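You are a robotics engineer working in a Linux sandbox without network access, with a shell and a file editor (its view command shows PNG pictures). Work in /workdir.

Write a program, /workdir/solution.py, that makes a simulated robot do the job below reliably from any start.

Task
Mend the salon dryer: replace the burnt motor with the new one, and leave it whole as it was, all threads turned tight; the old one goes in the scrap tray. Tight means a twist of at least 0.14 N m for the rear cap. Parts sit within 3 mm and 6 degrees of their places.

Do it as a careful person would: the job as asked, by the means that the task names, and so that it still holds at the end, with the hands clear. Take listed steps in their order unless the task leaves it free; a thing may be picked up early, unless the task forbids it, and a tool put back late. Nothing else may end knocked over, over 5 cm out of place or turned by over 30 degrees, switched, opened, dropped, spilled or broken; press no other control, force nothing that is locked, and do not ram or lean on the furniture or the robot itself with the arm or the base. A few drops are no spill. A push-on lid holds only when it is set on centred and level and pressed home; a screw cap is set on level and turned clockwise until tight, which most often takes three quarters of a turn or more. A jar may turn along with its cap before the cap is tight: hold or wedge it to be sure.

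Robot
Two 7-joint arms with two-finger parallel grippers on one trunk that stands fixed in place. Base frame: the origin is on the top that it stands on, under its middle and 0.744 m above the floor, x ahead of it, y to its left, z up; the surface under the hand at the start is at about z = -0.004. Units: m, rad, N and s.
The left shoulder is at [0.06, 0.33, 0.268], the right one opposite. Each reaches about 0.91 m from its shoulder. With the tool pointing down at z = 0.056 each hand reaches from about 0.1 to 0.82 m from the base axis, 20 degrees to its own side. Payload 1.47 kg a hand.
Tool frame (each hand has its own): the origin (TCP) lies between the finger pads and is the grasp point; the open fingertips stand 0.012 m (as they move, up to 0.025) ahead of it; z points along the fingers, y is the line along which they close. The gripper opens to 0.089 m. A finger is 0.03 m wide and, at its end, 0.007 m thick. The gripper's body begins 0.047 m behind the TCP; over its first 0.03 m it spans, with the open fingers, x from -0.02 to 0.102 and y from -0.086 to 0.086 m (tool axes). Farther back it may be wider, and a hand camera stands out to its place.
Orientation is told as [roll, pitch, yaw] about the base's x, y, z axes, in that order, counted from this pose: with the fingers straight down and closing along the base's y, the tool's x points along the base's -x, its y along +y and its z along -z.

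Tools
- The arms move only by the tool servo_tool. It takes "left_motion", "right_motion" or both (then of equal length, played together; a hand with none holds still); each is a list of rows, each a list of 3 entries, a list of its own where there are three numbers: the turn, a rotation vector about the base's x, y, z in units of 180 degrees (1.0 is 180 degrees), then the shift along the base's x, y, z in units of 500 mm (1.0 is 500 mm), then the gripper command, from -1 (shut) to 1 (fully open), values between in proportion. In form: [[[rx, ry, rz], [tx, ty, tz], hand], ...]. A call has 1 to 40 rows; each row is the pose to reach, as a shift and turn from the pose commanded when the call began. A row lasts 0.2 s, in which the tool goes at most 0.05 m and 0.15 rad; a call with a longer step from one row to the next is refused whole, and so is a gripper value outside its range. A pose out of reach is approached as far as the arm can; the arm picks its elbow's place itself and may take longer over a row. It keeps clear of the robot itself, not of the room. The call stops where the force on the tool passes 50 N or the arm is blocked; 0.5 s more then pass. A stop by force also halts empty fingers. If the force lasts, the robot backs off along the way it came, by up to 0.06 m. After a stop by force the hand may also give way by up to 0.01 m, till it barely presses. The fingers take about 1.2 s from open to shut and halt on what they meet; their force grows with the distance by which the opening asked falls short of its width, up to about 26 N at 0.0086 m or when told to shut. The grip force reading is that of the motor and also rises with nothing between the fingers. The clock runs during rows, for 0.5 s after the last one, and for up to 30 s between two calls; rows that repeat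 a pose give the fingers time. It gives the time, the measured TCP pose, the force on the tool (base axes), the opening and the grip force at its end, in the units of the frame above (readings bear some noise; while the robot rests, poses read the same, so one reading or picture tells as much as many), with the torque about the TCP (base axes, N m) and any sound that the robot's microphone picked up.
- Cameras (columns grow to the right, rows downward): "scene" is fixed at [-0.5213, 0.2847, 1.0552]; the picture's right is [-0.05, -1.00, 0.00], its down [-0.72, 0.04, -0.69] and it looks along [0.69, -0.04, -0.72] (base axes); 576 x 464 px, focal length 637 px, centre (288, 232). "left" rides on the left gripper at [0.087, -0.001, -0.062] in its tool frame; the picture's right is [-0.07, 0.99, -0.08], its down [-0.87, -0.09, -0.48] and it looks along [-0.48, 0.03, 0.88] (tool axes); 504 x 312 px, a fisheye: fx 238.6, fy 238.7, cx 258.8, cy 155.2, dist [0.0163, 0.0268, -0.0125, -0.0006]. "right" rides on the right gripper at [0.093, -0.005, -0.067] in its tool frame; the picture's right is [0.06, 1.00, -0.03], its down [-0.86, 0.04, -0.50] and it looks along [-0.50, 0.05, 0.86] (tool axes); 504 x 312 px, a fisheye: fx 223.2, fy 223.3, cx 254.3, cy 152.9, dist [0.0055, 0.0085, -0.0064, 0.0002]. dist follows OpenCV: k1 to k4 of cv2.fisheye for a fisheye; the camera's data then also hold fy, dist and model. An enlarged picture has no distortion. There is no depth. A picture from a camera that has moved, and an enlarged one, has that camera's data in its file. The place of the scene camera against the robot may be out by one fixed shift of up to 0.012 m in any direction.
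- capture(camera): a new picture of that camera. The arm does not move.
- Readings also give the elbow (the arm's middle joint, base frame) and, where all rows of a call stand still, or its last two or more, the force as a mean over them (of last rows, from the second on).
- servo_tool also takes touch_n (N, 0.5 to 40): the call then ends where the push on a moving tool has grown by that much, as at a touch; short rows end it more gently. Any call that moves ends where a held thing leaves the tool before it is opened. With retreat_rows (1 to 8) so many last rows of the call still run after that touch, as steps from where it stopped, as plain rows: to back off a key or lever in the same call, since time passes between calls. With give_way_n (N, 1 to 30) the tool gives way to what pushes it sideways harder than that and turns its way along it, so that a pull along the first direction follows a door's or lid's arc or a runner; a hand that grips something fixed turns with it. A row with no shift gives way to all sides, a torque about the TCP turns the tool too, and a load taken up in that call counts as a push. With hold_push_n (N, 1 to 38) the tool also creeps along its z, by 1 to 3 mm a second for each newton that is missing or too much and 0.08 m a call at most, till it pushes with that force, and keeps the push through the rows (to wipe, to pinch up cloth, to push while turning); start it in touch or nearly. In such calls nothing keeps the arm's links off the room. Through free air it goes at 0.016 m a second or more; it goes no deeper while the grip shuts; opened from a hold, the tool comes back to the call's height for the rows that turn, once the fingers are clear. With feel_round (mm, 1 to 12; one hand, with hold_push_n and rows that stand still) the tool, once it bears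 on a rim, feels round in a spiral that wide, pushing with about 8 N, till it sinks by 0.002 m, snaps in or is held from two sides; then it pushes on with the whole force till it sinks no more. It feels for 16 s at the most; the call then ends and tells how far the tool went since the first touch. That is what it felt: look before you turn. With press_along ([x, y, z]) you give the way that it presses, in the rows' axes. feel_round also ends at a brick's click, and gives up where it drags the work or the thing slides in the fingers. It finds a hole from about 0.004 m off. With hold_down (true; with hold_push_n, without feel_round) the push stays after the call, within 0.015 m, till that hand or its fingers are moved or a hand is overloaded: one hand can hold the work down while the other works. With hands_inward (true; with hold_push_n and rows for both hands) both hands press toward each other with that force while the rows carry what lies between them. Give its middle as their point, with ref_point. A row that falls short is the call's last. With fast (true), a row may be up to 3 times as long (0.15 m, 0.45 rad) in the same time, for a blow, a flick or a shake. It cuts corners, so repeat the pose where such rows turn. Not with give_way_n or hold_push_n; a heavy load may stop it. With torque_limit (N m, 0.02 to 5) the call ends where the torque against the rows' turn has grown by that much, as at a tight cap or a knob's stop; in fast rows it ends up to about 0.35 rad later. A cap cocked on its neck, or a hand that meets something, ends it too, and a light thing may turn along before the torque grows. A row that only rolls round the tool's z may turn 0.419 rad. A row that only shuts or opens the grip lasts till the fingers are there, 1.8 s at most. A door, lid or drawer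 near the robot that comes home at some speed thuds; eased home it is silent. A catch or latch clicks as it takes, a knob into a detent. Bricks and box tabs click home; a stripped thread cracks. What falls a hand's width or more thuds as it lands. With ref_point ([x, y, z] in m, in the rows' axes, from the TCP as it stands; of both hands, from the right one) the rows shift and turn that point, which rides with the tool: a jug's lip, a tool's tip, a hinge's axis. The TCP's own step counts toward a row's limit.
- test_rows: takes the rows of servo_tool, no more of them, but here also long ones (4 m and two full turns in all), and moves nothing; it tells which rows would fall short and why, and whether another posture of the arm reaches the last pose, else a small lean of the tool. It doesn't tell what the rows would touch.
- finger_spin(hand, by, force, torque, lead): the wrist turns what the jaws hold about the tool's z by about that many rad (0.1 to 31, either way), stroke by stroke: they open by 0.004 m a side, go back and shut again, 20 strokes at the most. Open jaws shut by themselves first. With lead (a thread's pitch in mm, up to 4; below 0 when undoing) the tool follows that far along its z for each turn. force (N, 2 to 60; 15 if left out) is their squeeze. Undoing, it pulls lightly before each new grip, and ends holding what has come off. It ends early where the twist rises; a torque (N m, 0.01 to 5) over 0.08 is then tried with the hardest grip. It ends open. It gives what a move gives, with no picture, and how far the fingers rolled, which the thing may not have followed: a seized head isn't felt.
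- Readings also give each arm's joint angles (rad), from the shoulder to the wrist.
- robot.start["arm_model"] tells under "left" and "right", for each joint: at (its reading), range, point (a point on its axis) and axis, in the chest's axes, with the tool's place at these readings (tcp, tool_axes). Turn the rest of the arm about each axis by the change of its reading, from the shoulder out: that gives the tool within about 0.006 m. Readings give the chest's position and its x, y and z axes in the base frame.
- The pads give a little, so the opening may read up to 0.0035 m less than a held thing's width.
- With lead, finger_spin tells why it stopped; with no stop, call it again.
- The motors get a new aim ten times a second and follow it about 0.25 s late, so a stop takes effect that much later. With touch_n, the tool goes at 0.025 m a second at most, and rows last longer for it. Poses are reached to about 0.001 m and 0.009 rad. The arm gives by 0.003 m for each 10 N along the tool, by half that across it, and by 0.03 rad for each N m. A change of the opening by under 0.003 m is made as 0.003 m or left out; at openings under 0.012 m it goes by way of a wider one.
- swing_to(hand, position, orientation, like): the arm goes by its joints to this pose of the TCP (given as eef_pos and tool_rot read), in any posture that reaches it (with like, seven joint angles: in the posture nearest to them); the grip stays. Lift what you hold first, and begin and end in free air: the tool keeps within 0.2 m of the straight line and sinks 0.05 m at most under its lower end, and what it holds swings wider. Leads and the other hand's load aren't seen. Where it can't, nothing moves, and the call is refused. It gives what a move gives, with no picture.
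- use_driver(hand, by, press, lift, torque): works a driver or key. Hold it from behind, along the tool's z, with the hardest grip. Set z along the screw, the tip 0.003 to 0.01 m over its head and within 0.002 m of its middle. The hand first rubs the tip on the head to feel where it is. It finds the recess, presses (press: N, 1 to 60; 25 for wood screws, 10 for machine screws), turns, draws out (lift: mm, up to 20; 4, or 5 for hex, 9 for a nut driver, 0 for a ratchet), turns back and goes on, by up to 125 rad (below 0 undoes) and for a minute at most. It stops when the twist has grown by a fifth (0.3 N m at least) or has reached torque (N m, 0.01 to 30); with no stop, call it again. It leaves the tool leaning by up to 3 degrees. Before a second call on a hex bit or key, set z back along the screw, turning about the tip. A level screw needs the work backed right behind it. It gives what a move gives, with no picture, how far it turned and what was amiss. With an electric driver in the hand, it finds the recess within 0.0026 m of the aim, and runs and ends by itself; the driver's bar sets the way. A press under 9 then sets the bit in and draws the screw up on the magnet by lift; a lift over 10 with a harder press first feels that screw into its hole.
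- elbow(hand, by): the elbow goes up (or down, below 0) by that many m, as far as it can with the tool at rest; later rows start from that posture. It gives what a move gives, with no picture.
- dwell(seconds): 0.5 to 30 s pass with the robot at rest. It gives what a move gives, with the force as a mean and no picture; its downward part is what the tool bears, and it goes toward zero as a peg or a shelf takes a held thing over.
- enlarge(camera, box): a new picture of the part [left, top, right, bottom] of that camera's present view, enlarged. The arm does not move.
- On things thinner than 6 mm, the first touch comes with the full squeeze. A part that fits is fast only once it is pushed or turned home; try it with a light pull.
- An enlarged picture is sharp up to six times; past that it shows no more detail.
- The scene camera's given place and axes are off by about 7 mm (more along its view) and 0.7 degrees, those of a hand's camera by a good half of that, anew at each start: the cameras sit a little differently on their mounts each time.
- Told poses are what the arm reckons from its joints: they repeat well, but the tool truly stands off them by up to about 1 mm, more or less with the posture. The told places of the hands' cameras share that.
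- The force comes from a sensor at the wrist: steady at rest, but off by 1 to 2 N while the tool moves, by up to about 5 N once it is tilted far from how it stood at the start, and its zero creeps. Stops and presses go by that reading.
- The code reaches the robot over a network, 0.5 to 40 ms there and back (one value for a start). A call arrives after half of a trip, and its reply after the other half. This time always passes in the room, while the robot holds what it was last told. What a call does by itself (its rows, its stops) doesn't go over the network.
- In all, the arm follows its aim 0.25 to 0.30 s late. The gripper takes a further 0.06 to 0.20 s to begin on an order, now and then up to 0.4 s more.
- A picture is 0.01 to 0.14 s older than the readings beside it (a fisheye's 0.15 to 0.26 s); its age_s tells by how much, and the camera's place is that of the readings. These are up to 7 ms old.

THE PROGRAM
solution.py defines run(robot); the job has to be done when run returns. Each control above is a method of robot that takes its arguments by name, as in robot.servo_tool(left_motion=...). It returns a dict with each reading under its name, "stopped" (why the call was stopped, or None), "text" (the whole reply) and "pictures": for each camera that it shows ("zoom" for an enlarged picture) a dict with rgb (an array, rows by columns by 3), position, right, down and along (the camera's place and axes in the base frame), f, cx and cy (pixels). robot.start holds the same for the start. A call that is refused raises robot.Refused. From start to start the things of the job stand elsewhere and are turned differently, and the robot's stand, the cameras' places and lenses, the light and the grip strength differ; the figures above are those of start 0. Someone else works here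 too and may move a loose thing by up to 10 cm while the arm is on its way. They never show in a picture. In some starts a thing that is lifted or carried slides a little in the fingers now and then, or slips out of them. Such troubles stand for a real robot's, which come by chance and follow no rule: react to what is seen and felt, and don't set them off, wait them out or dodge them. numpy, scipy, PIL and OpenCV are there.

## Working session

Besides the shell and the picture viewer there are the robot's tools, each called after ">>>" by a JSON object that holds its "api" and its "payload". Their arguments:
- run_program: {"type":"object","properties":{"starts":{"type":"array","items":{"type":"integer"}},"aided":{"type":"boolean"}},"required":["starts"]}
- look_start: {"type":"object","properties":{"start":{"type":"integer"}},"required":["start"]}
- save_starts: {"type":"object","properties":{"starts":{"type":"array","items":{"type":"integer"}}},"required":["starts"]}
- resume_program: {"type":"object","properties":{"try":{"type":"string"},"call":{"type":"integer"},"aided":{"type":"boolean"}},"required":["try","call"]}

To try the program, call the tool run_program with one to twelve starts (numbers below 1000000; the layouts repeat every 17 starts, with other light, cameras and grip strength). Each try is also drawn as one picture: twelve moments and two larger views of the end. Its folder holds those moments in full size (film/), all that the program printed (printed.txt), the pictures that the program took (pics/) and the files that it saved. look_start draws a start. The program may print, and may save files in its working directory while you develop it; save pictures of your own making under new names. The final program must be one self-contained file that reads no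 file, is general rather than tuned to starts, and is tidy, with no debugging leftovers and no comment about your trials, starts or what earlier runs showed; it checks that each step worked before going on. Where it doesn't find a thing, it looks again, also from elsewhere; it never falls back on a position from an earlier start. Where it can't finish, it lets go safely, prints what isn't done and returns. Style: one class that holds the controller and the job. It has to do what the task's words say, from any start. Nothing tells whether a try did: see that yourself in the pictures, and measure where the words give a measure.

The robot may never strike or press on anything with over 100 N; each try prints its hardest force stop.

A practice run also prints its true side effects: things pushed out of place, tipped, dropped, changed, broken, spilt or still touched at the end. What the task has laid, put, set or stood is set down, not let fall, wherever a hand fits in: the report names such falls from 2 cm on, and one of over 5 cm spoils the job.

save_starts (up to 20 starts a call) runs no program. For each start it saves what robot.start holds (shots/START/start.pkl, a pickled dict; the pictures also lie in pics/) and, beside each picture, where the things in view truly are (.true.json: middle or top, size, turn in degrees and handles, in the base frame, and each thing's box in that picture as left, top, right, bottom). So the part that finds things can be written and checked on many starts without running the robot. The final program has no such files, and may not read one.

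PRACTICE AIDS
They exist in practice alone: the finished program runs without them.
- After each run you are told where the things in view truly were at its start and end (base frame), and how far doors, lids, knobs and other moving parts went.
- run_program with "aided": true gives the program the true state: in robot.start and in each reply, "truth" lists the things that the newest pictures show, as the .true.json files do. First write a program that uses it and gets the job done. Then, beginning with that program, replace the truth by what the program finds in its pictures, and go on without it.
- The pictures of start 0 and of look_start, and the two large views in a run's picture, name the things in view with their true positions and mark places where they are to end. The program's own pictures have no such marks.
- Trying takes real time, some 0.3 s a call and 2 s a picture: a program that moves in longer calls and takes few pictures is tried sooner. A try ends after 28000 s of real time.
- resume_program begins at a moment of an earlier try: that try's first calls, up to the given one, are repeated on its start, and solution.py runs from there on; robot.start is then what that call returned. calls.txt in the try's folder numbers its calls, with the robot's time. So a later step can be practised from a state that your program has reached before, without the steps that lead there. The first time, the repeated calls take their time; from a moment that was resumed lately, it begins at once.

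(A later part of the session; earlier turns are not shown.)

```bash
cd /workdir && sed -n 420,850p src/main.py
```

```text
        count = int(np.ceil(max(np.linalg.norm(shift) / pace, np.linalg.norm(spin) / spin_pace, 1)))
        rows = [self.row(hand, shift * k / count, spin * k / count) for k in range(1, count + 1)]
        self.state = self.call("servo_tool", **{f"{hand}_motion": rows + rows[-1:] * rest}, **options)
        stopped = self.state["stopped"] or ""
        felt = "as much as was asked" in stopped or "torque grew" in stopped
        (start, start_axes), (position, axes) = self.aim[hand], self.pose(hand)

        def planned(share):
            return start + share * shift, turn(share * spin) @ start_axes

        def miss(pose):
            return np.linalg.norm(np.r_[pose[0] - position, 0.1 * turn_between(pose[1], axes)])

        aim = min(map(planned, np.linspace(0, 1, 400)), key=miss) if felt else planned(1.0)
        if "hold_push_n" in options:
            aim = at_height(aim[0], position[2]), aim[1]
        astray = bool(stopped) != felt or miss(aim) > 0.012
        self.aim[hand] = (position, axes) if astray or "measured one" in stopped else aim
        if astray:
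            raise Setback(stopped or f"the {hand} hand fell short")
        return felt

    def move(self, hand, position, axes=None, **options):
        start, start_axes = self.aim[hand]
        spin = 0 * UP if axes is None else turn_between(start_axes, axes)
        return self.servo(hand, position - start, spin, **options)

    def move_clear(self, hand, position, axes=None):
        """Move slowly through what should be free air."""
        if self.move(hand, position, axes, touch_n=7):
            raise Setback(f"the {hand} hand met something")

    def lower(self, hand, z, force):
        """Go down until the push has grown by force, to z at most. Tells whether it touched."""
        drop = z - self.aim[hand][0][2]
        return self.servo(hand, drop * UP, pace=max(0.002, abs(drop) / 38), touch_n=force)

    def over(self, point, height=None):
        """The place over a point of the table, or as near as the left arm's column allows."""
        if height is None:
            height = LOW_TRAVEL if self.held in MOTORS and self.on_dryer <= set(MOTORS) else TRAVEL
        out = point - self.shoulder("left")
        return at_height(self.shoulder("left") + max(span(out), COLUMN_ROOM) * heading(bearing(out)),
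                         self.table + height)

    def rise(self, height=None):
        """Lift the left hand straight up, and then away from the arm's column if close to it."""
        position = self.aim["left"][0]
        goal = self.over(position, height)
        if position[2] < goal[2] - 0.1 and span(goal - position) > 0.002:
            self.move("left", position + 0.035 * UP)
        if position[2] < goal[2] - 0.005:
            self.move("left", goal)

    def grip(self, hand, gap):
        gap = min(gap, FULL_GAP)
        if gap != self.gap[hand]:
            self.gap[hand] = gap
            self.servo(hand)

    def swing(self, hand, position, axes):
        joints = self.posture(hand, position, axes)
        if joints is None:
            raise Setback(f"a pose is out of the {hand} arm's reach")
        angles = Rotation.from_matrix(axes @ FINGERS_DOWN).as_euler("xyz")
        self.state = self.call("swing_to", hand=hand, position=position.tolist(),
                               orientation=angles.tolist(), like=joints.tolist())
        self.aim[hand] = self.pose(hand) if self.state["stopped"] else (position, axes)
        if self.state["stopped"]:
            raise Setback(self.state["stopped"])

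    def try_swing(self, position, axes):
        """Swing the left arm to a pose if it can get there; tells whether it did."""
        before = self.state
        try:
            self.swing("left", position, axes)
        except Setback:
            if self.state is not before:
                raise
        return self.state is not before

    def in_reach(self, hand, poses):
        start, start_axes = self.aim[hand]
        rows = [self.row(hand, position - start, turn_between(start_axes, axes)) for position, axes in poses]
        return "fall short" not in self.call("test_rows", **{f"{hand}_motion": rows})["text"]

    def carry(self, point):
        """Rise, and bring a held part over a point: slowly, so that it isn't flung if it slips."""
        self.rise()
        start, axes = self.aim["left"]
        goal = self.over(point), turn((self.mid_yaw("left", point) - self.mid_yaw("left", start)) * UP) @ axes
        if self.held and self.in_reach("left", [goal]):
            self.move("left", *goal, pace=max(0.01, span(goal[0] - start) / 38))

    def go_over(self, point, yaw):
        self.carry(point)
        self.swing("left", self.over(point), tool_axes(yaw))

    def go_to_lookout(self, azimuth):
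        self.rise(0.33)
        return self.try_swing(self.shoulder("left") + 0.32 * heading(azimuth) + 0.42 * UP,
                              tool_axes(azimuth + np.pi, -0.3))

    def park_right(self):
        position, rest = self.aim["right"][0], self.shoulder("right") + 0.22 * heading(0.9) + 0.55 * UP
        self.dryer_held = False
        if position[2] < 0.44:
            self.move("right", at_height(position + (rest - position) / 4, 0.45))
        if np.linalg.norm(position - rest) > 0.01:
            self.swing("right", rest, tool_axes(0.2))

    def obstacles(self, target):
        """Tops of what stands round a target: the dryer, the tray, loose parts, the arm's
        column, and a slope like the leaflet's wherever the table was not seen."""
        unseen = ndimage.binary_dilation(~self.bench, iterations=10,
                                         mask=~self.bare & (span(self.map - target) > 0.04))
        heights = np.minimum(ndimage.distance_transform_edt(unseen) * MAP_STEP * 1.75, 0.3)
        offsets = self.map - self.axis
        along, across = offsets @ heading(self.handle), offsets @ heading(self.handle + np.pi / 2)
        shapes = [(span(offsets) < 0.035, CAP.seat - 0.01),
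                  ((along > 0) & (along < 0.195) & (np.abs(across) < 0.03), HANDLE_TOP + 0.01),
                  (span(self.map - self.shoulder("left")) < 0.065, 0.3)]
        if span(self.tray[0] - target) > self.tray[1]:
            shapes.append((span(self.map - self.tray[0]) < 1.2 * self.tray[1], TRAY_RIM))
        shapes += [(span(self.map - top) < 0.028, part.height)
                   for part, top in self.places.items() if span(top - target) > 0.02]
        for inside, height in shapes:
            heights = np.maximum(heights, inside * height)
        keep = (heights > 0) & (span(self.map - target) < 0.28)
        return np.c_[self.map[keep][:, :2], self.table + heights[keep]][::2]

    def cost_of_repeating(self, goal):
        """Counts against a yaw and lean like those that have not led to the goal."""
        return lambda yaw, lean: sum(0.008 * (abs(yaw - tried[0]) < 0.7) + 0.003 * (lean == tried[1])
                                     for tried in self.tried_ways[goal])

    def reach_for(self, target, gap, leans, cost=lambda yaw, lean: 0.0, entry=None):
        """Go over a TCP target on the table, or over the entry of a level way in to it; gives the yaw and
        lean with which it is best reached. A way's cost counts against the room left round the hand."""
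        entry = target + (HOVER - 0.005) * UP if entry is None else entry
        tops, outline = self.obstacles(target), hand_outline(gap)
        middle = self.mid_yaw("left", target)

        def wrist_room(yaw, lean):
            wrist = target - 0.3 * tool_axes(yaw, lean)[:, 2]
            return (self.shoulder("left") - wrist) @ heading(middle) - COLUMN_ROOM

        def merit(way):
            hand = outline @ tool_axes(*way).T
            offsets = np.vstack([entry + hand, target + hand])[:, None] - tops
            room = np.where(offsets[..., 2] > 0, np.linalg.norm(offsets, axis=-1), span(offsets)).min(initial=0.03)
            return (room + 0.6 * min(wrist_room(*way), 0.025)
                    - 0.03 * abs(way[1]) - 0.001 * abs(way[0] - middle) - cost(*way))

        ways = [(yaw, lean) for yaw in middle + np.linspace(-2.8, 2.8, 29) for lean in leans
                if wrist_room(yaw, lean) > -0.03 and cost(yaw, lean) < np.inf]
        path = entry, at_height(target, entry[2]), target - 0.003 * UP
        self.carry(entry)
        for yaw, lean in sorted(ways, key=merit, reverse=True):
            poses = [(point, tool_axes(yaw, lean)) for point in path]
            if self.try_swing(self.over(entry), tool_axes(yaw)) and self.in_reach("left", poses):
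                return yaw, lean
        raise Setback("the left hand finds no way down to the table there")

    # --------------------------------------------------------------- looking

    def in_tool_frame(self, picture):
        position, axes = self.pose("left")
        return moved_camera(picture, axes.T, -axes.T @ position)

    def placed(self, picture, pose, mount):
        """A picture told in the tool frame, put right for the mount and into the base frame."""
        return moved_camera(moved_camera(picture, turn(mount[:3]), mount[3:]), pose[1], pose[0])

    def photo(self, point=None, radius=None):
        """A picture of the left camera at rest, enlarged round a point if one is given."""
        self.state = self.call("dwell", seconds=0.5)
        if point is None:
            picture = self.call("capture", camera="left")["pictures"]["left"]
        else:
            view = self.placed(self.lens, self.pose("left"), self.mount)
            rim = project(view, point + radius * heading(np.arange(16) * np.pi / 8))
            size = view["rgb"].shape[1::-1]
            low, high = np.clip(rim.min(axis=0), 0, size), np.clip(rim.max(axis=0), 0, size)
            if min(high - low) < 16:
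                return self.photo()
            box = [int(edge) for edge in (*low, *high)]
            picture = self.call("enlarge", camera="left", box=box)["pictures"]["zoom"]
        return self.placed(self.in_tool_frame(picture), self.pose("left"), self.mount)

    def sight(self, part, guess, reach):
        return find_top(self.photo(guess, reach + 0.03), part, guess, reach)

    def sightings(self, part, place, reach):
        """Go over a place and look at it from three sides in turn; yields the part's top whenever it shows."""
        self.rise()
        for roll in (0.0, 1.5, -1.5):
            if self.try_swing(self.over(place), tool_axes(self.mid_yaw("left", place) + roll)):
                top = self.sight(part, place, reach)
                if top is not None:
                    yield top

    def stands_upright(self, part, place):
        """The top of a fallen cap or filter may show too, but not in one place from all sides."""
        if part not in (CAP, FILTER):
            return True
        tops = list(self.sightings(part, place, 0.04))
        return len(tops) > 1 and span(np.ptp(tops, axis=0)) < 0.007

    def map_at(self, height, step=MAP_STEP):
        """The grid that covers the table, so high over it."""
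        middle = self.shoulder("left") + 0.25 * heading(SURVEY[1])
        return level_grid(at_height(middle, self.table + height), 0.56, step)

    def survey(self):
        """Map the table, and find the dryer and the tray on it."""
        self.park_right()
        self.grip("left", FULL_GAP)
        pictures = []
        for azimuth in SURVEY:
            self.go_to_lookout(azimuth)
            pictures.append(self.photo())
        middle = span(self.map - self.map.mean(axis=(0, 1)) + 0.08 * heading(SURVEY[1])) < 0.25
        votes = np.sum([bare_table(picture, self.map_at(0), middle) for picture in pictures], axis=0)
        patches, _ = ndimage.label(ndimage.binary_opening(votes > 0, iterations=2))
        self.bare = patches == 1 + np.bincount(patches[middle], minlength=2)[1:].argmax()
        self.free = self.bare & (votes > 1)
        cells = 0.09 / MAP_STEP
        self.bench = ndimage.distance_transform_edt(ndimage.distance_transform_edt(~self.bare) <= cells) > cells
        self.axis = self.search_dryer(pictures)
        self.calibrate()
        self.handle = find_handle(pictures, at_height(self.axis, self.table + HANDLE_TOP - 0.015))
        trays = [tray for tray in map(self.tray_in, pictures) if tray]
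        self.tray = max(trays, key=lambda tray: tray[1]) if trays else self.search_tray()

    def lookouts(self, near=None):
        """Visit the places from which the table is looked over, the nearest first."""
        wanted = bearing((self.aim["left"][0] if near is None else near) - self.shoulder("left"))
        for gap, azimuths in ((FULL_GAP, SURVEY), (0.0, (0.9, 0.0, -0.7, -1.15))):
            self.grip("left", gap)      # the fingers hide other places when shut
            for azimuth in sorted(azimuths, key=lambda a: abs(a - wanted)):
                if self.go_to_lookout(azimuth):
                    yield self.photo()

    def top_map(self, picture, part, height):
        """How much each cell of the map looks like the part's top, so high over the table."""
        return ndimage.maximum_filter(top_scores(picture, part, self.map_at(height, MAP_STEP / 2)), 7)[::2, ::2]

    def search_dryer(self, pictures):
        """The cap's top. The leaflet shows one too, but not in one place in all pictures."""
        inland = ndimage.distance_transform_edt(self.bench) * MAP_STEP > 0.035
        scores = np.mean([self.top_map(picture, CAP, CAP.seat) for picture in pictures], axis=0)
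        for _ in self.lookouts():
            for guess in peaks(scores * inland, self.map_at(CAP.seat), 0.2, 0.04, 3):
                top = self.sight(CAP, guess, 0.03)
                if top is not None:
                    return top
        raise Stuck("the dryer is not to be seen")

    def search_standing(self, part, near):
        """Look closely at every small or round thing on the table; gives the part's top, or None."""
        r, height = span(level_grid(0.0, 0.06, MAP_STEP)), part.height * self.scale
        for picture in self.lookouts(near):
            clutter = ~bare_table(picture, self.map_at(height / 2), self.free)
            scores = (window_mean(clutter, r < 0.024) - window_mean(clutter, (r > 0.04) & (r < 0.06))
                      + 4 * self.top_map(picture, part, height))
            for guess in peaks(scores * self.bench, self.map_at(height), 0.6, 0.06, 9):
                top = self.sight(part, guess, 0.06)
                if top is not None and self.stands_upright(part, top):
                    return top
        return None

    def search_lying(self, part, near):
        """Look down on what may be the part on its side as seen from most lookouts; gives what find_lying does."""
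        height, out = UPTURNED[part].width * self.scale / 2, span(self.map - self.shoulder("left"))
        grid, bearings = self.map_at(height, MAP_STEP / 2), np.arange(24) * np.pi / 12
        views = [lying_scores(picture, part, grid, self.scale, bearings).max(axis=0) for picture in self.lookouts(near)]
        scores = np.median(ndimage.maximum_filter(views, (1, 7, 7)), axis=0)[::2, ::2]
        usable = self.bench & (out > 0.1) & (out < 0.58) & (self.map[..., 0] > -0.05)
        for guess in peaks(scores * usable, self.map_at(height), 0.41, 0.05, 4):
            yaw = self.mid_yaw("left", guess) + 2.8
            if self.try_swing(self.over(guess + ASIDE * heading(yaw), 0.36), tool_axes(yaw)):
                found = find_lying(self.photo(guess, 0.08), part, guess, self.scale)
                if found:
                    return found
        return None

    def tray_in(self, picture):
        return find_tray(picture, level_grid(self.map_at(TRAY_RIM - 0.003).mean(axis=(0, 1)), 0.45, 0.002))

    def search_tray(self):
        for picture in self.lookouts():
            tray = self.tray_in(picture)
            if tray:
                return tray
        raise Stuck("the scrap tray is not to be seen")

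    def feel_top(self, lowest):
        """The height of what lies under the shut fingertips; None if nothing does above lowest."""
        self.grip("left", 0.0)
        touched = self.lower("left", lowest + FINGERTIP, 3)
        return self.pose("left")[0][2] - FINGERTIP if touched else None

    def calibrate(self):
        """Find the dryer's axis and the camera's true mount together: see the cap's badge
        from several sides and heights, and feel how high it is."""
        yaw, views = self.mid_yaw("left", self.axis), []

        def view():
            picture = self.photo(self.axis, 0.045)
            top = find_top(picture, CAP, self.axis, 0.025)
            if top is not None:
                views.append((self.in_tool_frame(picture), self.pose("left"), project(picture, top)))
            return self.axis if top is None else top

        def misfit(guess):
            errors = [(project(self.placed(picture, pose, guess[2:]), at_height(guess, self.axis[2])) - pixel)
                      / picture["f"] for picture, pose, pixel in views]
            return np.r_[np.ravel(errors) / 0.002, guess[2:5] / 0.008, guess[5:] / 0.004]

        for offset in (0.17 * UP, 0.09 * UP + ASIDE * heading(yaw + 1.5)):
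            self.swing("left", self.axis + offset, tool_axes(yaw + 1.5))
            self.axis = view()
        for roll in (2.1, -2.1, 0.0):
            self.swing("left", self.axis + 0.06 * UP, tool_axes(yaw + roll))
            view()
        top = self.feel_top(self.axis[2] - 0.03)
        if top is None:
            raise Setback("the rear cap is not where it was seen")
        self.axis, self.table = at_height(self.axis, top), top - CAP.seat
        self.move("left", self.axis + 0.032 * UP)
        self.grip("left", FULL_GAP)
        self.move("left", self.axis + 0.018 * UP)
        view()
        self.rise()
        if len(views) < 5:
            raise Setback("the rear cap does not show clearly")
        fit = least_squares(misfit, np.r_[self.axis[:2], self.mount], x_scale=0.001)
        self.axis, self.mount = at_height(fit.x, top), fit.x[2:]

    def measure_table(self):
        """Feel the table's height; the cap's height over it gives the parts' size."""
        spot, _ = self.free_spot()
        self.move_clear("left", spot + 0.045 * UP)
        table = self.feel_top(self.table - 0.015)
        self.rise()
        if table is None or abs(table - self.table) > 0.014:
            raise Setback("the table was not felt where it should be")
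        self.table, self.scale = table, (self.axis[2] - table) / CAP.seat

    def roomy_spot(self, usable, wanted):
        """Of the map's usable cells with the wanted room round them, the nearest to the dryer."""
        room = ndimage.distance_transform_edt(self.free) * MAP_STEP
        for top in self.places.values():
            room = np.minimum(room, span(self.map - top) - 0.03)
        merit = np.where(usable, 10 * np.minimum(room, wanted) - span(self.map - self.axis), -np.inf)
        return self.map_at(0)[np.unravel_index(merit.argmax(), merit.shape)]

    def bare_round(self, spot):
        """The cells of the map that show the table now, from over a spot."""
        return bare_table(self.photo(), self.map_at(0), self.free & (span(self.map - spot) < 0.15))

    def vacant(self, spot, radius, bare):
        """Tells whether a spot lies among the bare cells, and notes what stands there if not."""
        taken = ~bare & (span(self.map - spot) < radius)
        if taken.sum() >= 12:
            self.free &= ~taken
        return taken.sum() < 12

    def tray_entry(self):
        """A bare spot beside the tray, on the way from the dryer and away from its handle."""
        middle, half_width = self.tray
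        usable = ((span(self.map - middle) < half_width + 0.07) & (span(self.map - self.shoulder("left")) > COLUMN_ROOM)
                  & (span(self.map - self.axis) > 0.085) & ((self.map - self.axis) @ heading(self.handle) < -0.005))
        return self.roomy_spot(usable, 0.035)

    def free_spot(self, lean=0.0):
        """Go over a bare spot of the table, away from the handle; gives it and the tool's axes there."""
        out = span(self.map - self.shoulder("left"))
        usable = ((out > 0.24) & (out < 0.5) & (self.map[..., 0] > 0.1) & (span(self.map - self.axis) > 0.13)
                  & (ndimage.distance_transform_edt(self.bench) * MAP_STEP > 0.09)
                  & ((self.map - self.axis) @ heading(self.handle) < -0.06)
                  & (span(self.map - self.tray_entry()) > 0.08))
        for _ in range(TRIES):
            spot = self.roomy_spot(usable, 0.07)
            way = self.reach_for(spot + 0.025 * UP, 0.07, (lean,))
            self.rise(TRAVEL)
            if self.vacant(spot, 0.045, self.bare_round(spot)):
                return spot, tool_axes(*way)
        raise Setback("no bare spot was found on the table")

    # -------------------------------------------------------------- handling

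    def seat(self, part):
        return at_height(self.axis, self.table + part.seat * self.scale)

    def work_yaw(self):
        """The left hand's yaw at the dryer: the camera away from the handle, if the wrist can."""
        middle = self.mid_yaw("left", self.axis)
        return middle + np.clip((self.handle - middle + np.pi) % (2 * np.pi) - np.pi, -2.6, 2.6)

    def open_round(self, part):
        self.held = None
        self.grip("left", part.width * self.scale + 0.016)

    def squeeze(self, part):
        self.grip("left", 0.0)
        if abs(self.state["left_finger_gap"] - part.width * self.scale) > 0.006:
            raise Setback(f"the fingers did not close on the {part.name}")

    def grasp(self, part, top, yaw, lean=0.0):
        """Take hold of a part from just above it, and note how it sits in the hand."""
        self.open_round(part)
        self.move_clear("left", top + (part.grip + 0.012 * abs(lean)) * UP, tool_axes(yaw, lean))
        self.squeeze(part)
        position, axes = self.pose("left")
        self.held, self.held_top, self.held_lean = part, axes.T @ (top - position) * [1, 0, 1], lean

    def holding(self):
        return self.held is not None and self.state["left_finger_gap"] > self.held.width * self.scale - 0.008

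    def held_at(self):
        position, axes = self.pose("left")
        return position + axes @ self.held_top

    def check_held(self):
        if not self.holding():
            raise Setback(f"the {self.held.name} slipped out of the fingers")

    def pick_up(self, part, leans=LEANS):
        """Find a part on the table, wherever it is by now, and lift it."""
```

```bash
cd /workdir && sed -n 850,1300p src/main.py
```

```text
        """Find a part on the table, wherever it is by now, and lift it."""
        top = near = self.places.pop(part, None)
        for _ in range(TRIES):
            guess = self.retrieve(part, near) if top is None else top
            self.open_round(part)
            way = self.reach_for(guess + part.grip * UP, self.gap["left"], leans, self.cost_of_repeating(part))
            top = self.sight(part, guess, 0.11)
            if top is not None and span(top - guess) > 0.005:
                continue
            self.tried_ways[part].append(way)
            if top is not None:
                self.move_clear("left", top + HOVER * UP, tool_axes(*way))
                top = self.sight(part, top, 0.012)
            if top is not None:
                self.places[part] = top
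                self.grasp(part, top, *way)
                self.tried_ways[part].clear()
                self.rise()
                return self.check_held()
        raise Setback(f"the {part.name} is not where it was seen")

    def retrieve(self, part, near):
        """Search the table for a part, and set it upright if it has fallen over; gives its top."""
        top = self.search_standing(part, near)
        if top is not None:
            return top
        if part in UPTURNED.values():
            raise Setback(f"the {part.name} is not to be found on the table")
        lying = self.search_lying(part, near)
        if lying:
            top = self.stand_up(part, *lying)
            if self.stands_upright(part, top):
                return top
        return self.stand_up(part, *self.lay_on_side(UPTURNED[part]))

    def lay_on_side(self, upturned):
        """Pick up a part that stands upside down and set it down on its side; gives what find_lying does."""
        self.pick_up(upturned, leans=(0.45,))
        spot, axes = self.free_spot(self.held_lean - np.pi / 2)
        self.put_down(spot + (upturned.width / 2 - upturned.height) * self.scale * UP, axes)
        toward_top = bearing(axes[:, 2])
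        return self.places.pop(upturned) + CAN.height / 2 * self.scale * heading(toward_top), toward_top

    def stand_up(self, part, middle, toward_top):
        """Grip a lying part, and set it down tipped so far toward its foot that it settles on it; gives its top."""
        def top_side(yaw):
            return np.sign(tool_axes(yaw)[:, 0] @ heading(toward_top))

        def unfit(yaw, lean):       # the camera lets the hand tip only a little toward its side
            return np.inf if abs(np.sin(yaw - toward_top)) > 0.1 or lean - top_side(yaw) * TIP_UP > 0.61 else 0.0

        self.open_round(UPTURNED[part])
        yaw, lean = self.reach_for(middle + CAN.grip * UP, self.gap["left"], (*LEANS, -0.45), unfit)
        axes = tool_axes(yaw, lean)
        target = middle - CAN.grip * axes[:, 2]
        self.move_clear("left", target + HOVER * UP, axes)
        self.lower("left", target[2], 3)
        self.squeeze(UPTURNED[part])
        lean -= top_side(yaw) * TIP_UP
        upright = tool_axes(yaw, lean).T @ UP * (part.height - CAN.height / 2) * self.scale
        self.held, self.held_top = part, axes.T @ (middle - self.pose("left")[0]) + upright
        self.put_aside(lean)
        return self.places.pop(part)

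    def look_in_hand(self):
        """See whether the held part has slid in the fingers since it was picked up."""
        self.check_held()
        picture = self.in_tool_frame(self.photo(self.held_at(), 0.04))
        top, lean, clarity = fit_held(picture, self.held, self.scale, self.held_top, self.held_lean)
        if clarity < 0.45:
            raise Setback(f"the {self.held.name} does not show clearly in the fingers")
        self.held_top, self.held_lean = top, lean

    def put_down(self, spot, axes):
        """Lower the held part onto a spot under the hand and let go once it bears."""
        part = self.held
        self.check_held()
        top = spot + part.height * self.scale * UP
        target = top - axes @ self.held_top
        self.places[part] = top
        self.move_clear("left", target + 0.025 * UP, axes)
        if not self.lower("left", target[2] - 0.01, 4):
            raise Setback(f"nothing was felt under the {part.name}")
        self.check_held()
        self.open_round(part)
        self.on_dryer.discard(part)
        self.rise()

    def put_aside(self, lean=0.0):
        self.put_down(*self.free_spot(lean))

    def put_in_tray(self):
        """Go down beside the tray and in over its rim, so that the held part cannot fall far into it."""
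        middle, half_width = self.tray
        out = middle - self.shoulder("left")
        spot = at_height(middle + np.clip(COLUMN_ROOM - span(out), 0, 0.015) * heading(bearing(out)),
                         self.table + TRAY_FLOOR)
        length = self.held.height * self.scale + self.held.grip
        clearance = NEW_MOTOR.height * self.scale + 0.004      # over the rim and any part that stands by it
        for _ in range(TRIES):
            entry = self.tray_entry() + (clearance + length) * UP
            way = self.reach_for(spot + length * UP, 0.055, np.arange(5) / 10, self.cost_of_repeating("tray"), entry)
            bare = self.bare_round(entry)
            if np.sum(bare & (span(self.map - middle) < half_width - 0.015)) >= 12:
                raise Setback("the scrap tray is not where it was seen")
            if self.vacant(entry, 0.025, bare):
                self.tried_ways["tray"].append(way)
                self.move_clear("left", entry, tool_axes(*way))
                self.move_clear("left", at_height(spot, entry[2]))
                return self.put_down(spot, tool_axes(*way))
        raise Setback("no bare spot was found beside the scrap tray")

    def top_on_dryer(self, part):
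        """Feel for the part on the dryer's axis; gives its top, or None if it is not there."""
        seat = self.seat(part)
        self.go_over(seat, self.work_yaw())
        self.move_clear("left", seat + (part.height + FINGERTIP + 0.005) * UP)
        top = self.feel_top(seat[2] - 0.006)
        self.servo("left", 0.012 * UP)
        return None if top is None or top < seat[2] - 0.0035 else at_height(seat, top)

    def follow_dryer(self, topmost):
        """Look straight down on the dryer's topmost part, in case the dryer has shifted in its stand."""
        seat, yaw = self.seat(topmost), self.work_yaw()
        self.go_over(seat + ASIDE * heading(yaw), yaw)
        top = self.sight(topmost, seat, 0.008)
        if top is not None and span(top - seat) > 0.0025:
            self.axis = at_height(top, self.axis[2])

    def check_in_place(self, part):
        if next(self.sightings(part, self.seat(part), 0.008), None) is None:
            raise Setback(f"the {part.name} is not seen in its place")

    def hold_dryer(self):
        """Press the handle into its stand with the right hand, which leans away from the left."""
        if self.dryer_held:
            return
        if (self.aim["left"][0] - self.axis) @ heading(self.handle) > -0.05:
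            self.go_to_lookout(SURVEY[0])
        tip = at_height(self.axis + HOLD_POINT * heading(self.handle), self.table + HANDLE_TOP * self.scale)
        away = bearing(heading(self.handle) + 2 * heading(self.mid_yaw("right", tip)))
        axes = turn(0.45 * heading(away + np.pi / 2)) @ tool_axes(away + np.pi / 2)
        target = tip - FINGERTIP * axes[:, 2]
        self.grip("right", 0.0)
        self.swing("right", target + 0.3 * UP, axes)
        self.move_clear("right", target + 0.02 * UP)
        if not self.lower("right", target[2] - 0.012, 5):
            raise Setback("the right hand did not feel the handle")
        for push in (4, 10):
            self.servo("right", rest=6, hold_push_n=push, hold_down=True, press_along=[0, 0, -1])
        self.dryer_held = True

    def roll(self, angle, **options):
        """Turn the left hand about the dryer's axis; above zero undoes the cap."""
        return self.servo("left", spin=angle * UP, **options)

    def grasp_cap(self, top, roll):
        """Grip the cap on the dryer, with the wrist rolled so far from its middle."""
        yaw = self.mid_yaw("left", top) + roll
        self.open_round(CAP)
        self.move("left", at_height(self.aim["left"][0], max(self.aim["left"][0][2], top[2] + HOVER)))
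        self.swing("left", top + HOVER * UP, tool_axes(yaw))
        self.grasp(CAP, top, yaw)

    def unscrew_cap(self, top):
        """Undo the cap stroke by stroke until it lifts freely."""
        climb = THREAD_PITCH * self.scale * STROKE / (2 * np.pi) * UP
        self.grasp_cap(top, -STROKE / 2)
        for stroke in range(8):
            self.roll(STROKE, shift=climb)
            if stroke >= 2:
                snagged = self.servo("left", 0.005 * UP, pace=0.002, rest=3, touch_n=6)
                if not snagged and self.state["left_ft_force"][2] > -1.5:
                    return
                self.servo("left", -0.005 * UP, pace=0.002, touch_n=6)
            self.grip("left", CAP.width * self.scale + 0.014)
            self.roll(-STROKE, spin_pace=0.4)
            self.squeeze(CAP)
        raise Stuck("the rear cap does not come off")

    def rock_off_filter(self):
        """Unclip the held filter and rock it off the motor, which may follow a straight pull."""
        for angle in (0.055, 0.07, 0.085):
            (start, axes), height = self.aim["left"], self.held_at()[2]
            for _ in range(8):
                self.servo("left", 0.0015 * UP, rest=1)
                if self.held_at()[2] > height + 0.002:
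                    break
            for step in range(2, 18):
                tilt = turn((-1) ** step * angle * axes[:, 0])
                self.move("left", start + (0.001 * step - 0.018) * UP + 0.018 * tilt @ UP, tilt @ axes, rest=1)
            self.move("left", start + 0.018 * UP, axes)
            self.draw_up()
            if any(self.sight(motor, self.seat(motor) + 0.008 * UP, 0.015) is not None for motor in MOTORS):
                return
            self.lower("left", start[2], 8)
        raise Setback("the motor does not part from the lint filter")

    def draw_up(self):
        self.servo("left", 0.035 * UP, pace=0.002)
        self.check_held()
        self.rise()

    def lift_off_neck(self, motor):
        """Set aside a motor that has fallen onto the dryer; a wide, deep grip takes it however it sits."""
        self.go_over(self.axis, self.work_yaw() + next(self.neck_sides))
        self.grip("left", FULL_GAP)
        self.move_clear("left", self.seat(NECK) + (FINGERTIP + 0.002) * UP)
        self.grip("left", 0.0)
        self.held, self.held_top = motor, -0.008 * UP
        self.draw_up()
        self.put_aside()

    def take_off(self, part):
        """Take a part from its place on the dryer into the left hand. Tells whether it was there."""
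        if part not in self.on_dryer:
            return False
        if part is not CAP:
            self.hold_dryer()
        top = self.top_on_dryer(part)
        if top is None:
            self.on_dryer.discard(part)
            return False
        if part in MOTORS and top[2] > self.seat(part)[2] + 0.012:
            self.lift_off_neck(part)
            return False
        if part is CAP:
            self.unscrew_cap(top)
        else:
            self.grasp(part, top, self.work_yaw())
        if part is FILTER:
            self.rock_off_filter()
        else:
            self.draw_up()
        return True

    def insert(self):
        """Lower the held part into its place on the dryer and let go of it."""
        part, yaw = self.held, self.work_yaw()
        seat = self.seat(part)
        self.on_dryer.add(part)
        self.go_over(seat, yaw)
        ring = heading(yaw + np.pi / 3 * np.array([0, 3, 1, 4, 2, 5]))
        for nudge in (0 * UP, *(0.0012 * ring), *(0.0024 * ring)):
            self.look_in_hand()
            axes = tool_axes(yaw, self.held_lean)
            home = seat + nudge - axes @ self.held_top
            clear = home + (part.height * self.scale + 0.002) * UP
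            self.move_clear("left", clear + 0.004 * UP, axes)
            self.move_clear("left", at_height(2 * clear - self.pose("left")[0], clear[2]))
            self.lower("left", home[2] - 0.004, 5 if part is CAP else 10)
            self.check_held()
            if self.held_at()[2] < seat[2] + part.entered:
                self.open_round(part)
                self.places.pop(part)
                self.move("left", at_height(self.aim["left"][0], seat[2] + HOVER + 0.01))
                return
            self.move("left", clear + 0.01 * UP)
        raise Setback(f"the {part.name} does not enter its place")

    def press_home(self, part):
        """Push on the rim of an inserted part with both fingertips."""
        seat = self.seat(part)
        self.swing("left", seat + (HOVER + 0.01) * UP, tool_axes(self.work_yaw()))
        self.grip("left", part.width * self.scale - 0.015)
        for force in (16, 26):
            if not self.lower("left", seat[2] + FINGERTIP - 0.011, force):
                raise Setback(f"the {part.name} is not felt in its place")
            if self.pose("left")[0][2] - FINGERTIP < seat[2] + 0.0023:
                return
        raise Setback(f"the {part.name} does not go home")

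    def screw_down(self):
        """Turn the cap stroke by stroke until it binds at the end of its thread."""
        seat = self.seat(CAP)
        for _ in range(6):
            self.grasp_cap(seat + 0.002 * UP, STROKE / 2)
            if any(self.roll(-STROKE / 4, hold_push_n=4, torque_limit=0.12) for _ in range(4)):
                self.open_round(CAP)
                top = self.top_on_dryer(CAP)
                if top is not None and top[2] < seat[2] + 0.001:
                    return
        raise Setback("the rear cap does not run down its thread")

    def tighten(self):
        """Turn the cap on in small steps, the last ones smallest, until the wrist feels it tight."""
        self.grasp_cap(self.seat(CAP), 1.0)
        slack, twist = max(self.call("dwell", seconds=0.5)["left_ft_torque"][2], 0.0), 0.0
        for _ in range(160):
            self.roll(-0.015 if twist < 0.65 * TIGHT else -0.005, rest=2)
            twist = max(twist, self.state["left_ft_torque"][2] - slack)
            if twist > TIGHT:
                self.open_round(CAP)
                return
        raise Setback("the rear cap does not get tight")

    # --------------------------------------------------------------- the job

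    def remove(self, part):
        if self.take_off(part):
            self.put_aside()

    def scrap_old_motor(self):
        if not self.take_off(OLD_MOTOR):
            self.park_right()
            self.tray = self.search_tray()
            self.pick_up(OLD_MOTOR)
        self.put_in_tray()
        self.park_right()
        if not self.old_motor_scrapped():
            raise Setback("the burnt motor is not seen in the scrap tray")

    def old_motor_scrapped(self):
        top = next(self.sightings(OLD_MOTOR, self.places[OLD_MOTOR], 0.05), None)
        middle, half_width = self.tray_in(self.photo()) or self.tray
        return top is not None and span(top - middle) < half_width

    def set_in(self, part, beneath):
        """Fetch a part and set it on the dryer, from scratch if an earlier attempt left it there."""
        self.remove(part)
        self.park_right()
        self.follow_dryer(beneath)
        self.pick_up(part)
        self.insert()

    def push_in(self, part, beneath):
        self.set_in(part, beneath)
        self.press_home(part)
        self.check_in_place(part)

    def screw_on_cap(self):
        self.set_in(CAP, FILTER)
        self.screw_down()
        self.tighten()

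    def look_over_work(self):
        if OLD_MOTOR not in self.places or not self.old_motor_scrapped():
            self.scrap_old_motor()
        self.check_in_place(CAP)

    def recover(self):
        """After a setback: set down what the left hand carries, and bring both hands up."""
        if self.holding():
            top, seat = self.held_at(), self.seat(self.held)
            if span(top - seat) > 0.01 or top[2] > seat[2] + self.held.entered:
                try:
                    self.put_aside()
                except Setback:
                    if self.holding():
                        self.lower("left", self.table, 4)
        elif self.held:
            self.places.pop(self.held, None)
        self.held = None
        self.grip("left", max(self.gap["left"], self.state["left_finger_gap"] + 0.016))
        self.rise()
        self.park_right()

    def attempt(self, step, *arguments):
        for _ in range(ATTEMPTS):
            try:
                return step(*arguments)
            except Setback as setback:
                reason = setback
                print(f"Setback: {reason}")
            with suppress(Setback):
                self.recover()
        raise Stuck(reason)

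    def run(self):
        steps = {"find the dryer": (self.survey,),
                 "measure the table": (self.measure_table,),
                 "take off the rear cap": (self.remove, CAP),
                 "take off the lint filter": (self.remove, FILTER),
                 "put the burnt motor in the scrap tray": (self.scrap_old_motor,),
                 "fit the new motor": (self.push_in, NEW_MOTOR, NECK),
                 "fit the lint filter": (self.push_in, FILTER, NEW_MOTOR),
                 "screw the rear cap tight": (self.screw_on_cap,),
                 "look over the work": (self.look_over_work,)}
        try:
            for name in list(steps):
                self.attempt(*steps[name])
                del steps[name]
            print("The dryer is mended.")
        except Stuck as reason:
            print(f"Stopped: {reason}. Not done: {'; '.join(steps)}.")
        with suppress(Setback):
            self.recover()
            self.rise(0.33)


def run(robot):
    DryerRepair(robot).run()
```

```bash
cd /workdir && ls runs | tail -12; ls runs/062*163* runs/062*169*; cat dev/x_lay.py; cat dev/debug.py; cat mk.sh; cat dev/sum.sh
```

```text
061_start153
061_start154
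061_start157
061_start159
061_start160
061_start162
062_start155
062_start156
062_start158
062_start163
062_start167
062_start169
runs/062_start163:
calls.txt
film
film.png
log.txt
pics
pics.pkl
printed.txt
solution.py

runs/062_start169:
calls.txt
film
film.png
log.txt
pics
pics.pkl
printed.txt
solution.py

DONE = set()
_pa = DryerRepair.put_aside
def put_aside(s, lean=0.0):
    p = s.held; _pa(s, lean)
    if p in (CAP, FILTER) and p not in DONE:
        DONE.add(p); s.park_right(); c, _ = s.lay_on_side(p); s.free &= span(s.map - c) > 0.035
DryerRepair.put_aside = put_aside
_pit = DryerRepair.put_in_tray
def put_in_tray(s):
    global TIP_UP
    if 'm' in DONE: return _pit(s)
    DONE.add('m'); s.put_aside(); s.park_right(); c, b = s.lay_on_side(OLD_MOTOR)
    c = at_height(c + 0.016 * heading(b), s.table + 0.0207)
    keep, TIP_UP = TIP_UP, 1.5
    rf = s.reach_for; pd = s.put_down
    s.reach_for = lambda t, g, leans, *a: rf(t, g, (0.35,) if len(leans) > 1 else leans, *a)
    s.put_down = lambda spot, axes: pd(spot + 0.016 * UP, axes)
    try: s.stand_up(OLD_MOTOR, c, b)
    finally: TIP_UP = keep; del s.reach_for, s.put_down
    raise Setback('flipped on purpose')
DryerRepair.put_in_tray = put_in_tray
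_wrap('lay_on_side', lambda s, r, p: print('LAID', r, _truth(s, p)))
_fl = find_lying
def find_lying(pic, part, guess, scale):
    g = level_grid(guess, 0.07, 0.001)
    print('LOOKDOWN', part.name, guess, (lying_scores(pic, part, g, scale, np.arange(60) * np.pi / 30) * (span(g - guess) < 0.026)).max())
    return _fl(pic, part, guess, scale)
ATTEMPTS = 4


# ---- development logging
import builtins, functools, pickle, sys, traceback
_LOG = open('log.txt', 'w')
def print(*a):
    builtins.print(*a, file=_LOG, flush=True)
    if str(a[0]).startswith(('Setback', 'Stopped', 'The dryer', 'Traceback')): builtins.print(str(a[0])[-260:])
np.set_printoptions(precision=4, suppress=True, linewidth=220)
class Spy:
    def __init__(s, robot): s._r = robot; s.start = robot.start; s.Refused = robot.Refused; s.T = {}; s.n = 0
    def __getattr__(s, name):
        f = getattr(s._r, name)
        def g(**kw):
            s.n += 1
            try: r = f(**kw)
            except s.Refused as e: print('   REFUSED', name, str(e)[:200]); raise
            for t in r.get('truth', []): s.T[t['name']] = t
            if name in ('servo_tool', 'swing_to'):
                h = kw.get('hand') or ('left' if 'left_motion' in kw else 'right')
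                who = '<'.join([f.name for f in traceback.extract_stack()[:-1] if f.name not in ('w', 'servo', 'move', 'call', 'attempt', 'run', '<genexpr>')][:-4:-1])
                extra = [l[:260] for l in r['text'].split('\n') if not l.startswith(('left_', 'right_', 'chest', 'time')) and 'joints allow' not in l]
                extra = ['TOUCH' if 'as much as was asked' in e else e for e in extra]
                print(f"  {s.n} {r['time']} {h[0]} {who} p{np.round(np.array(r[h+'_eef_pos'])*1000,1)} r{r[h+'_tool_rot']} F{r[h+'_ft_force']} Tz{r[h+'_ft_torque'][2]} g{r[h+'_finger_gap']}", *extra)
            if name == 'test_rows' and 'every' not in r['text']: print('   TEST', r['text'][:200])
            return r
        return g
def _truth(self, part):
    t = self.robot.T.get(part.name)
    return '' if t is None else f"TRUE {t['centre']} top {t['foot_top_z'][1]} tilt {t['tilt']} yaw {t['yaw']}"
def _wrap(name, after):
    f = getattr(DryerRepair, name)
    @functools.wraps(f)
    def w(self, *a, **k):
        r = f(self, *a, **k); after(self, r, *a); return r
    setattr(DryerRepair, name, w)
PICS = []
_wrap('photo', lambda s, r, *a: PICS.append(dict(pic=r, args=a, pose=s.pose('left'), T=dict(s.robot.T), n=s.robot.n, table=s.table, scale=s.scale, held=(s.held and s.held.name, s.held_top, s.held_lean, None), who=[f.name for f in traceback.extract_stack() if f.name != 'w'][-6:-1])))
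_wrap('sight', lambda s, r, part, g, *a: print('SIGHT', part.name, g, '->', r, _truth(s, part)))
_wrap('search_lying', lambda s, r, p, *a: print('LYING', r, _truth(s, p)))
_wrap('stand_up', lambda s, r, p, *a: print('STOOD', r, _truth(s, p)))
_wrap('calibrate', lambda s, r: print('CALIB', s.axis, s.mount, _truth(s, CAP)))
_wrap('measure_table', lambda s, r: print('TABLE', round(s.table, 4), round(s.scale, 3), 'handle', np.degrees(s.handle), 'tray', s.tray))
_wrap('reach_for', lambda s, r, t, *a: print('REACH', t, np.array(r) - [s.mid_yaw('left', t), 0]))
_wrap('pick_up', lambda s, r, p, *a: print('PICKED', p.name, s.held_top, s.held_lean, s.pose('left')[0] + s.pose('left')[1] @ s.held_top, _truth(s, p)))
_wrap('look_in_hand', lambda s, r: print('INHAND', s.held.name, s.held_top, round(s.held_lean, 3), s.pose('left')[0] + s.pose('left')[1] @ s.held_top, _truth(s, s.held)))
_wrap('top_on_dryer', lambda s, r, p: print('FELT', p.name, r, s.seat(p), _truth(s, p)))
_wrap('open_round', lambda s, r, p: s.robot.T and print('   open', p.name, _truth(s, p)))
_wrap('press_home', lambda s, r, p: print('PRESSED', p.name, round(s.pose('left')[0][2] - FINGERTIP - s.seat(p)[2], 4)))
def run(robot):
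    if 'left' not in robot.start['pictures']: robot.start['pictures'].update(robot.capture(camera='left')['pictures'])
    job = DryerRepair(Spy(robot))
    try: job.run()
    except Exception: print(traceback.format_exc())
    finally:
        pickle.dump(PICS, open('pics.pkl', 'wb'))
cat src/main.py dev/debug.py "$@" > solution.py; python -c "import ast;ast.parse(open('solution.py').read())"
for f in runs/$1_start*/log.txt; do echo $(echo $f | cut -d/ -f2) oor$(grep -c "out of reach" $f) test$(grep -c -E "TEST|REFUSED" $f) $(grep PRESSED $f | awk '{print $NF}') n$(grep -c "roll<tighten" $f) $(grep "roll<tighten" $f | tail -3 | grep -o "Tz[-0-9.]*") none$(grep -E "^SIGHT" $f | grep -c "None") $(grep -i -o -E "(thud|crack|click)" $f | sort | uniq -c | tr '\n' ' ') $(grep REACH $f | sed -n '3,5p' | sed 's/.*\] \[/[/' | tr -s ' '); done
```

```bash
cd /workdir && grep -n -E "Setback|REACH|LYING|STOOD|LAID|force|leant|TABLE|CALIB" runs/062_start163/log.txt | cut -c1-260 | tail -60
```

```text
20:CALIB [0.3357 0.2128 0.1281] [-0.004  -0.0001 -0.0005  0.003  -0.0037 -0.0039] TRUE [0.336, 0.213, 0.11] top 0.129 tilt 0 yaw 54.0
22:REACH [0.3948 0.5083 0.0164] [0. 0.]
27:TABLE -0.0085 0.999 handle -86.0 tray (array([0.2688, 0.4273, 0.0134]), np.float64(0.05234500931320965))
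54:REACH [0.3948 0.5083 0.0165] [0. 0.]
62:REACH [0.3948 0.5083 0.0255] [0.   0.45]
73:REACH [0.3508 0.6003 0.0165] [-1.2    -1.1208]
79:LAID (array([0.3634, 0.5942, 0.0195]), -0.45124011867472646) TRUE [0.365, 0.588, 0.02] top 0.059 tilt 90 yaw 64.0
121:REACH [0.3908 0.5003 0.0165] [0. 0.]
131:REACH [0.3908 0.5003 0.0175] [0.2  0.45]
148:REACH [0.384  0.4312 0.0175] [1.2  0.45]
159:REACH [0.4668 0.5963 0.0165] [-0.2    -1.1208]
161:Setback: the left hand met something
165:REACH [0.3908 0.5003 0.0165] [0. 0.]
191:REACH [0.4668 0.5963 0.0165] [0. 0.]
202:REACH [0.4668 0.5963 0.0445] [0.   0.45]
213:REACH [0.1668 0.5483 0.0165] [-1.6    -1.1208]
217:REACH [0.3748 0.3843 0.0165] [-1.2    -1.1208]
221:REACH [0.2988 0.6763 0.0165] [-0.8    -1.1208]
225:REACH [0.4068 0.6883 0.0165] [-0.4    -1.1208]
229:REACH [0.3708 0.3683 0.0165] [-1.4    -1.1208]
231:Setback: no bare spot was found on the table
234:REACH [0.1468 0.7083 0.0165] [0. 0.]
238:REACH [0.3148 0.7563 0.0165] [0. 0.]
247:REACH [0.4687 0.5974 0.0445] [0. 0.]
255:  307 545.3 l swing<try_swing<reach_for p[380.3 757.8 258.4] r[0.007, 0.044, -1.873] F[-1.7, -0.9, 0.7] Tz0.01 g0.0528 stops so far: 1, the hardest at 256 N stopped (left hand): the force on the tool passed its limit at 256 N (the readings are from after t
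256:Setback: stopped (left hand): the force on the tool passed its limit at 256 N (the readings are from after the stop); the commanded pose is now the measured one
265:  320 557.7 l swing<try_swing<reach_for p[380.6 756.6 256. ] r[0.007, 0.031, -1.869] F[-1.2, -3.9, -0.3] Tz-0.01 g0.0528 stops so far: 2, the hardest at 256 N stopped (left hand): the force on the tool passed its limit at 247 N (the readings are from after
266:Setback: stopped (left hand): the force on the tool passed its limit at 247 N (the readings are from after the stop); the commanded pose is now the measured one
276:  335 571.5 l swing<try_swing<reach_for p[380.6 757.1 258.7] r[0.008, 0.035, -1.873] F[-0.6, -2.1, 1.9] Tz-0.11 g0.0528 stops so far: 3, the hardest at 256 N stopped (left hand): the force on the tool passed its limit at 243 N (the readings are from after 
277:Setback: stopped (left hand): the force on the tool passed its limit at 243 N (the readings are from after the stop); the commanded pose is now the measured one
279:Stopped: stopped (left hand): the force on the tool passed its limit at 243 N (the readings are from after the stop); the commanded pose is now the measured one. Not done: put the burnt motor in the scrap tray; fit the new motor; fit the lint filter; screw
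```

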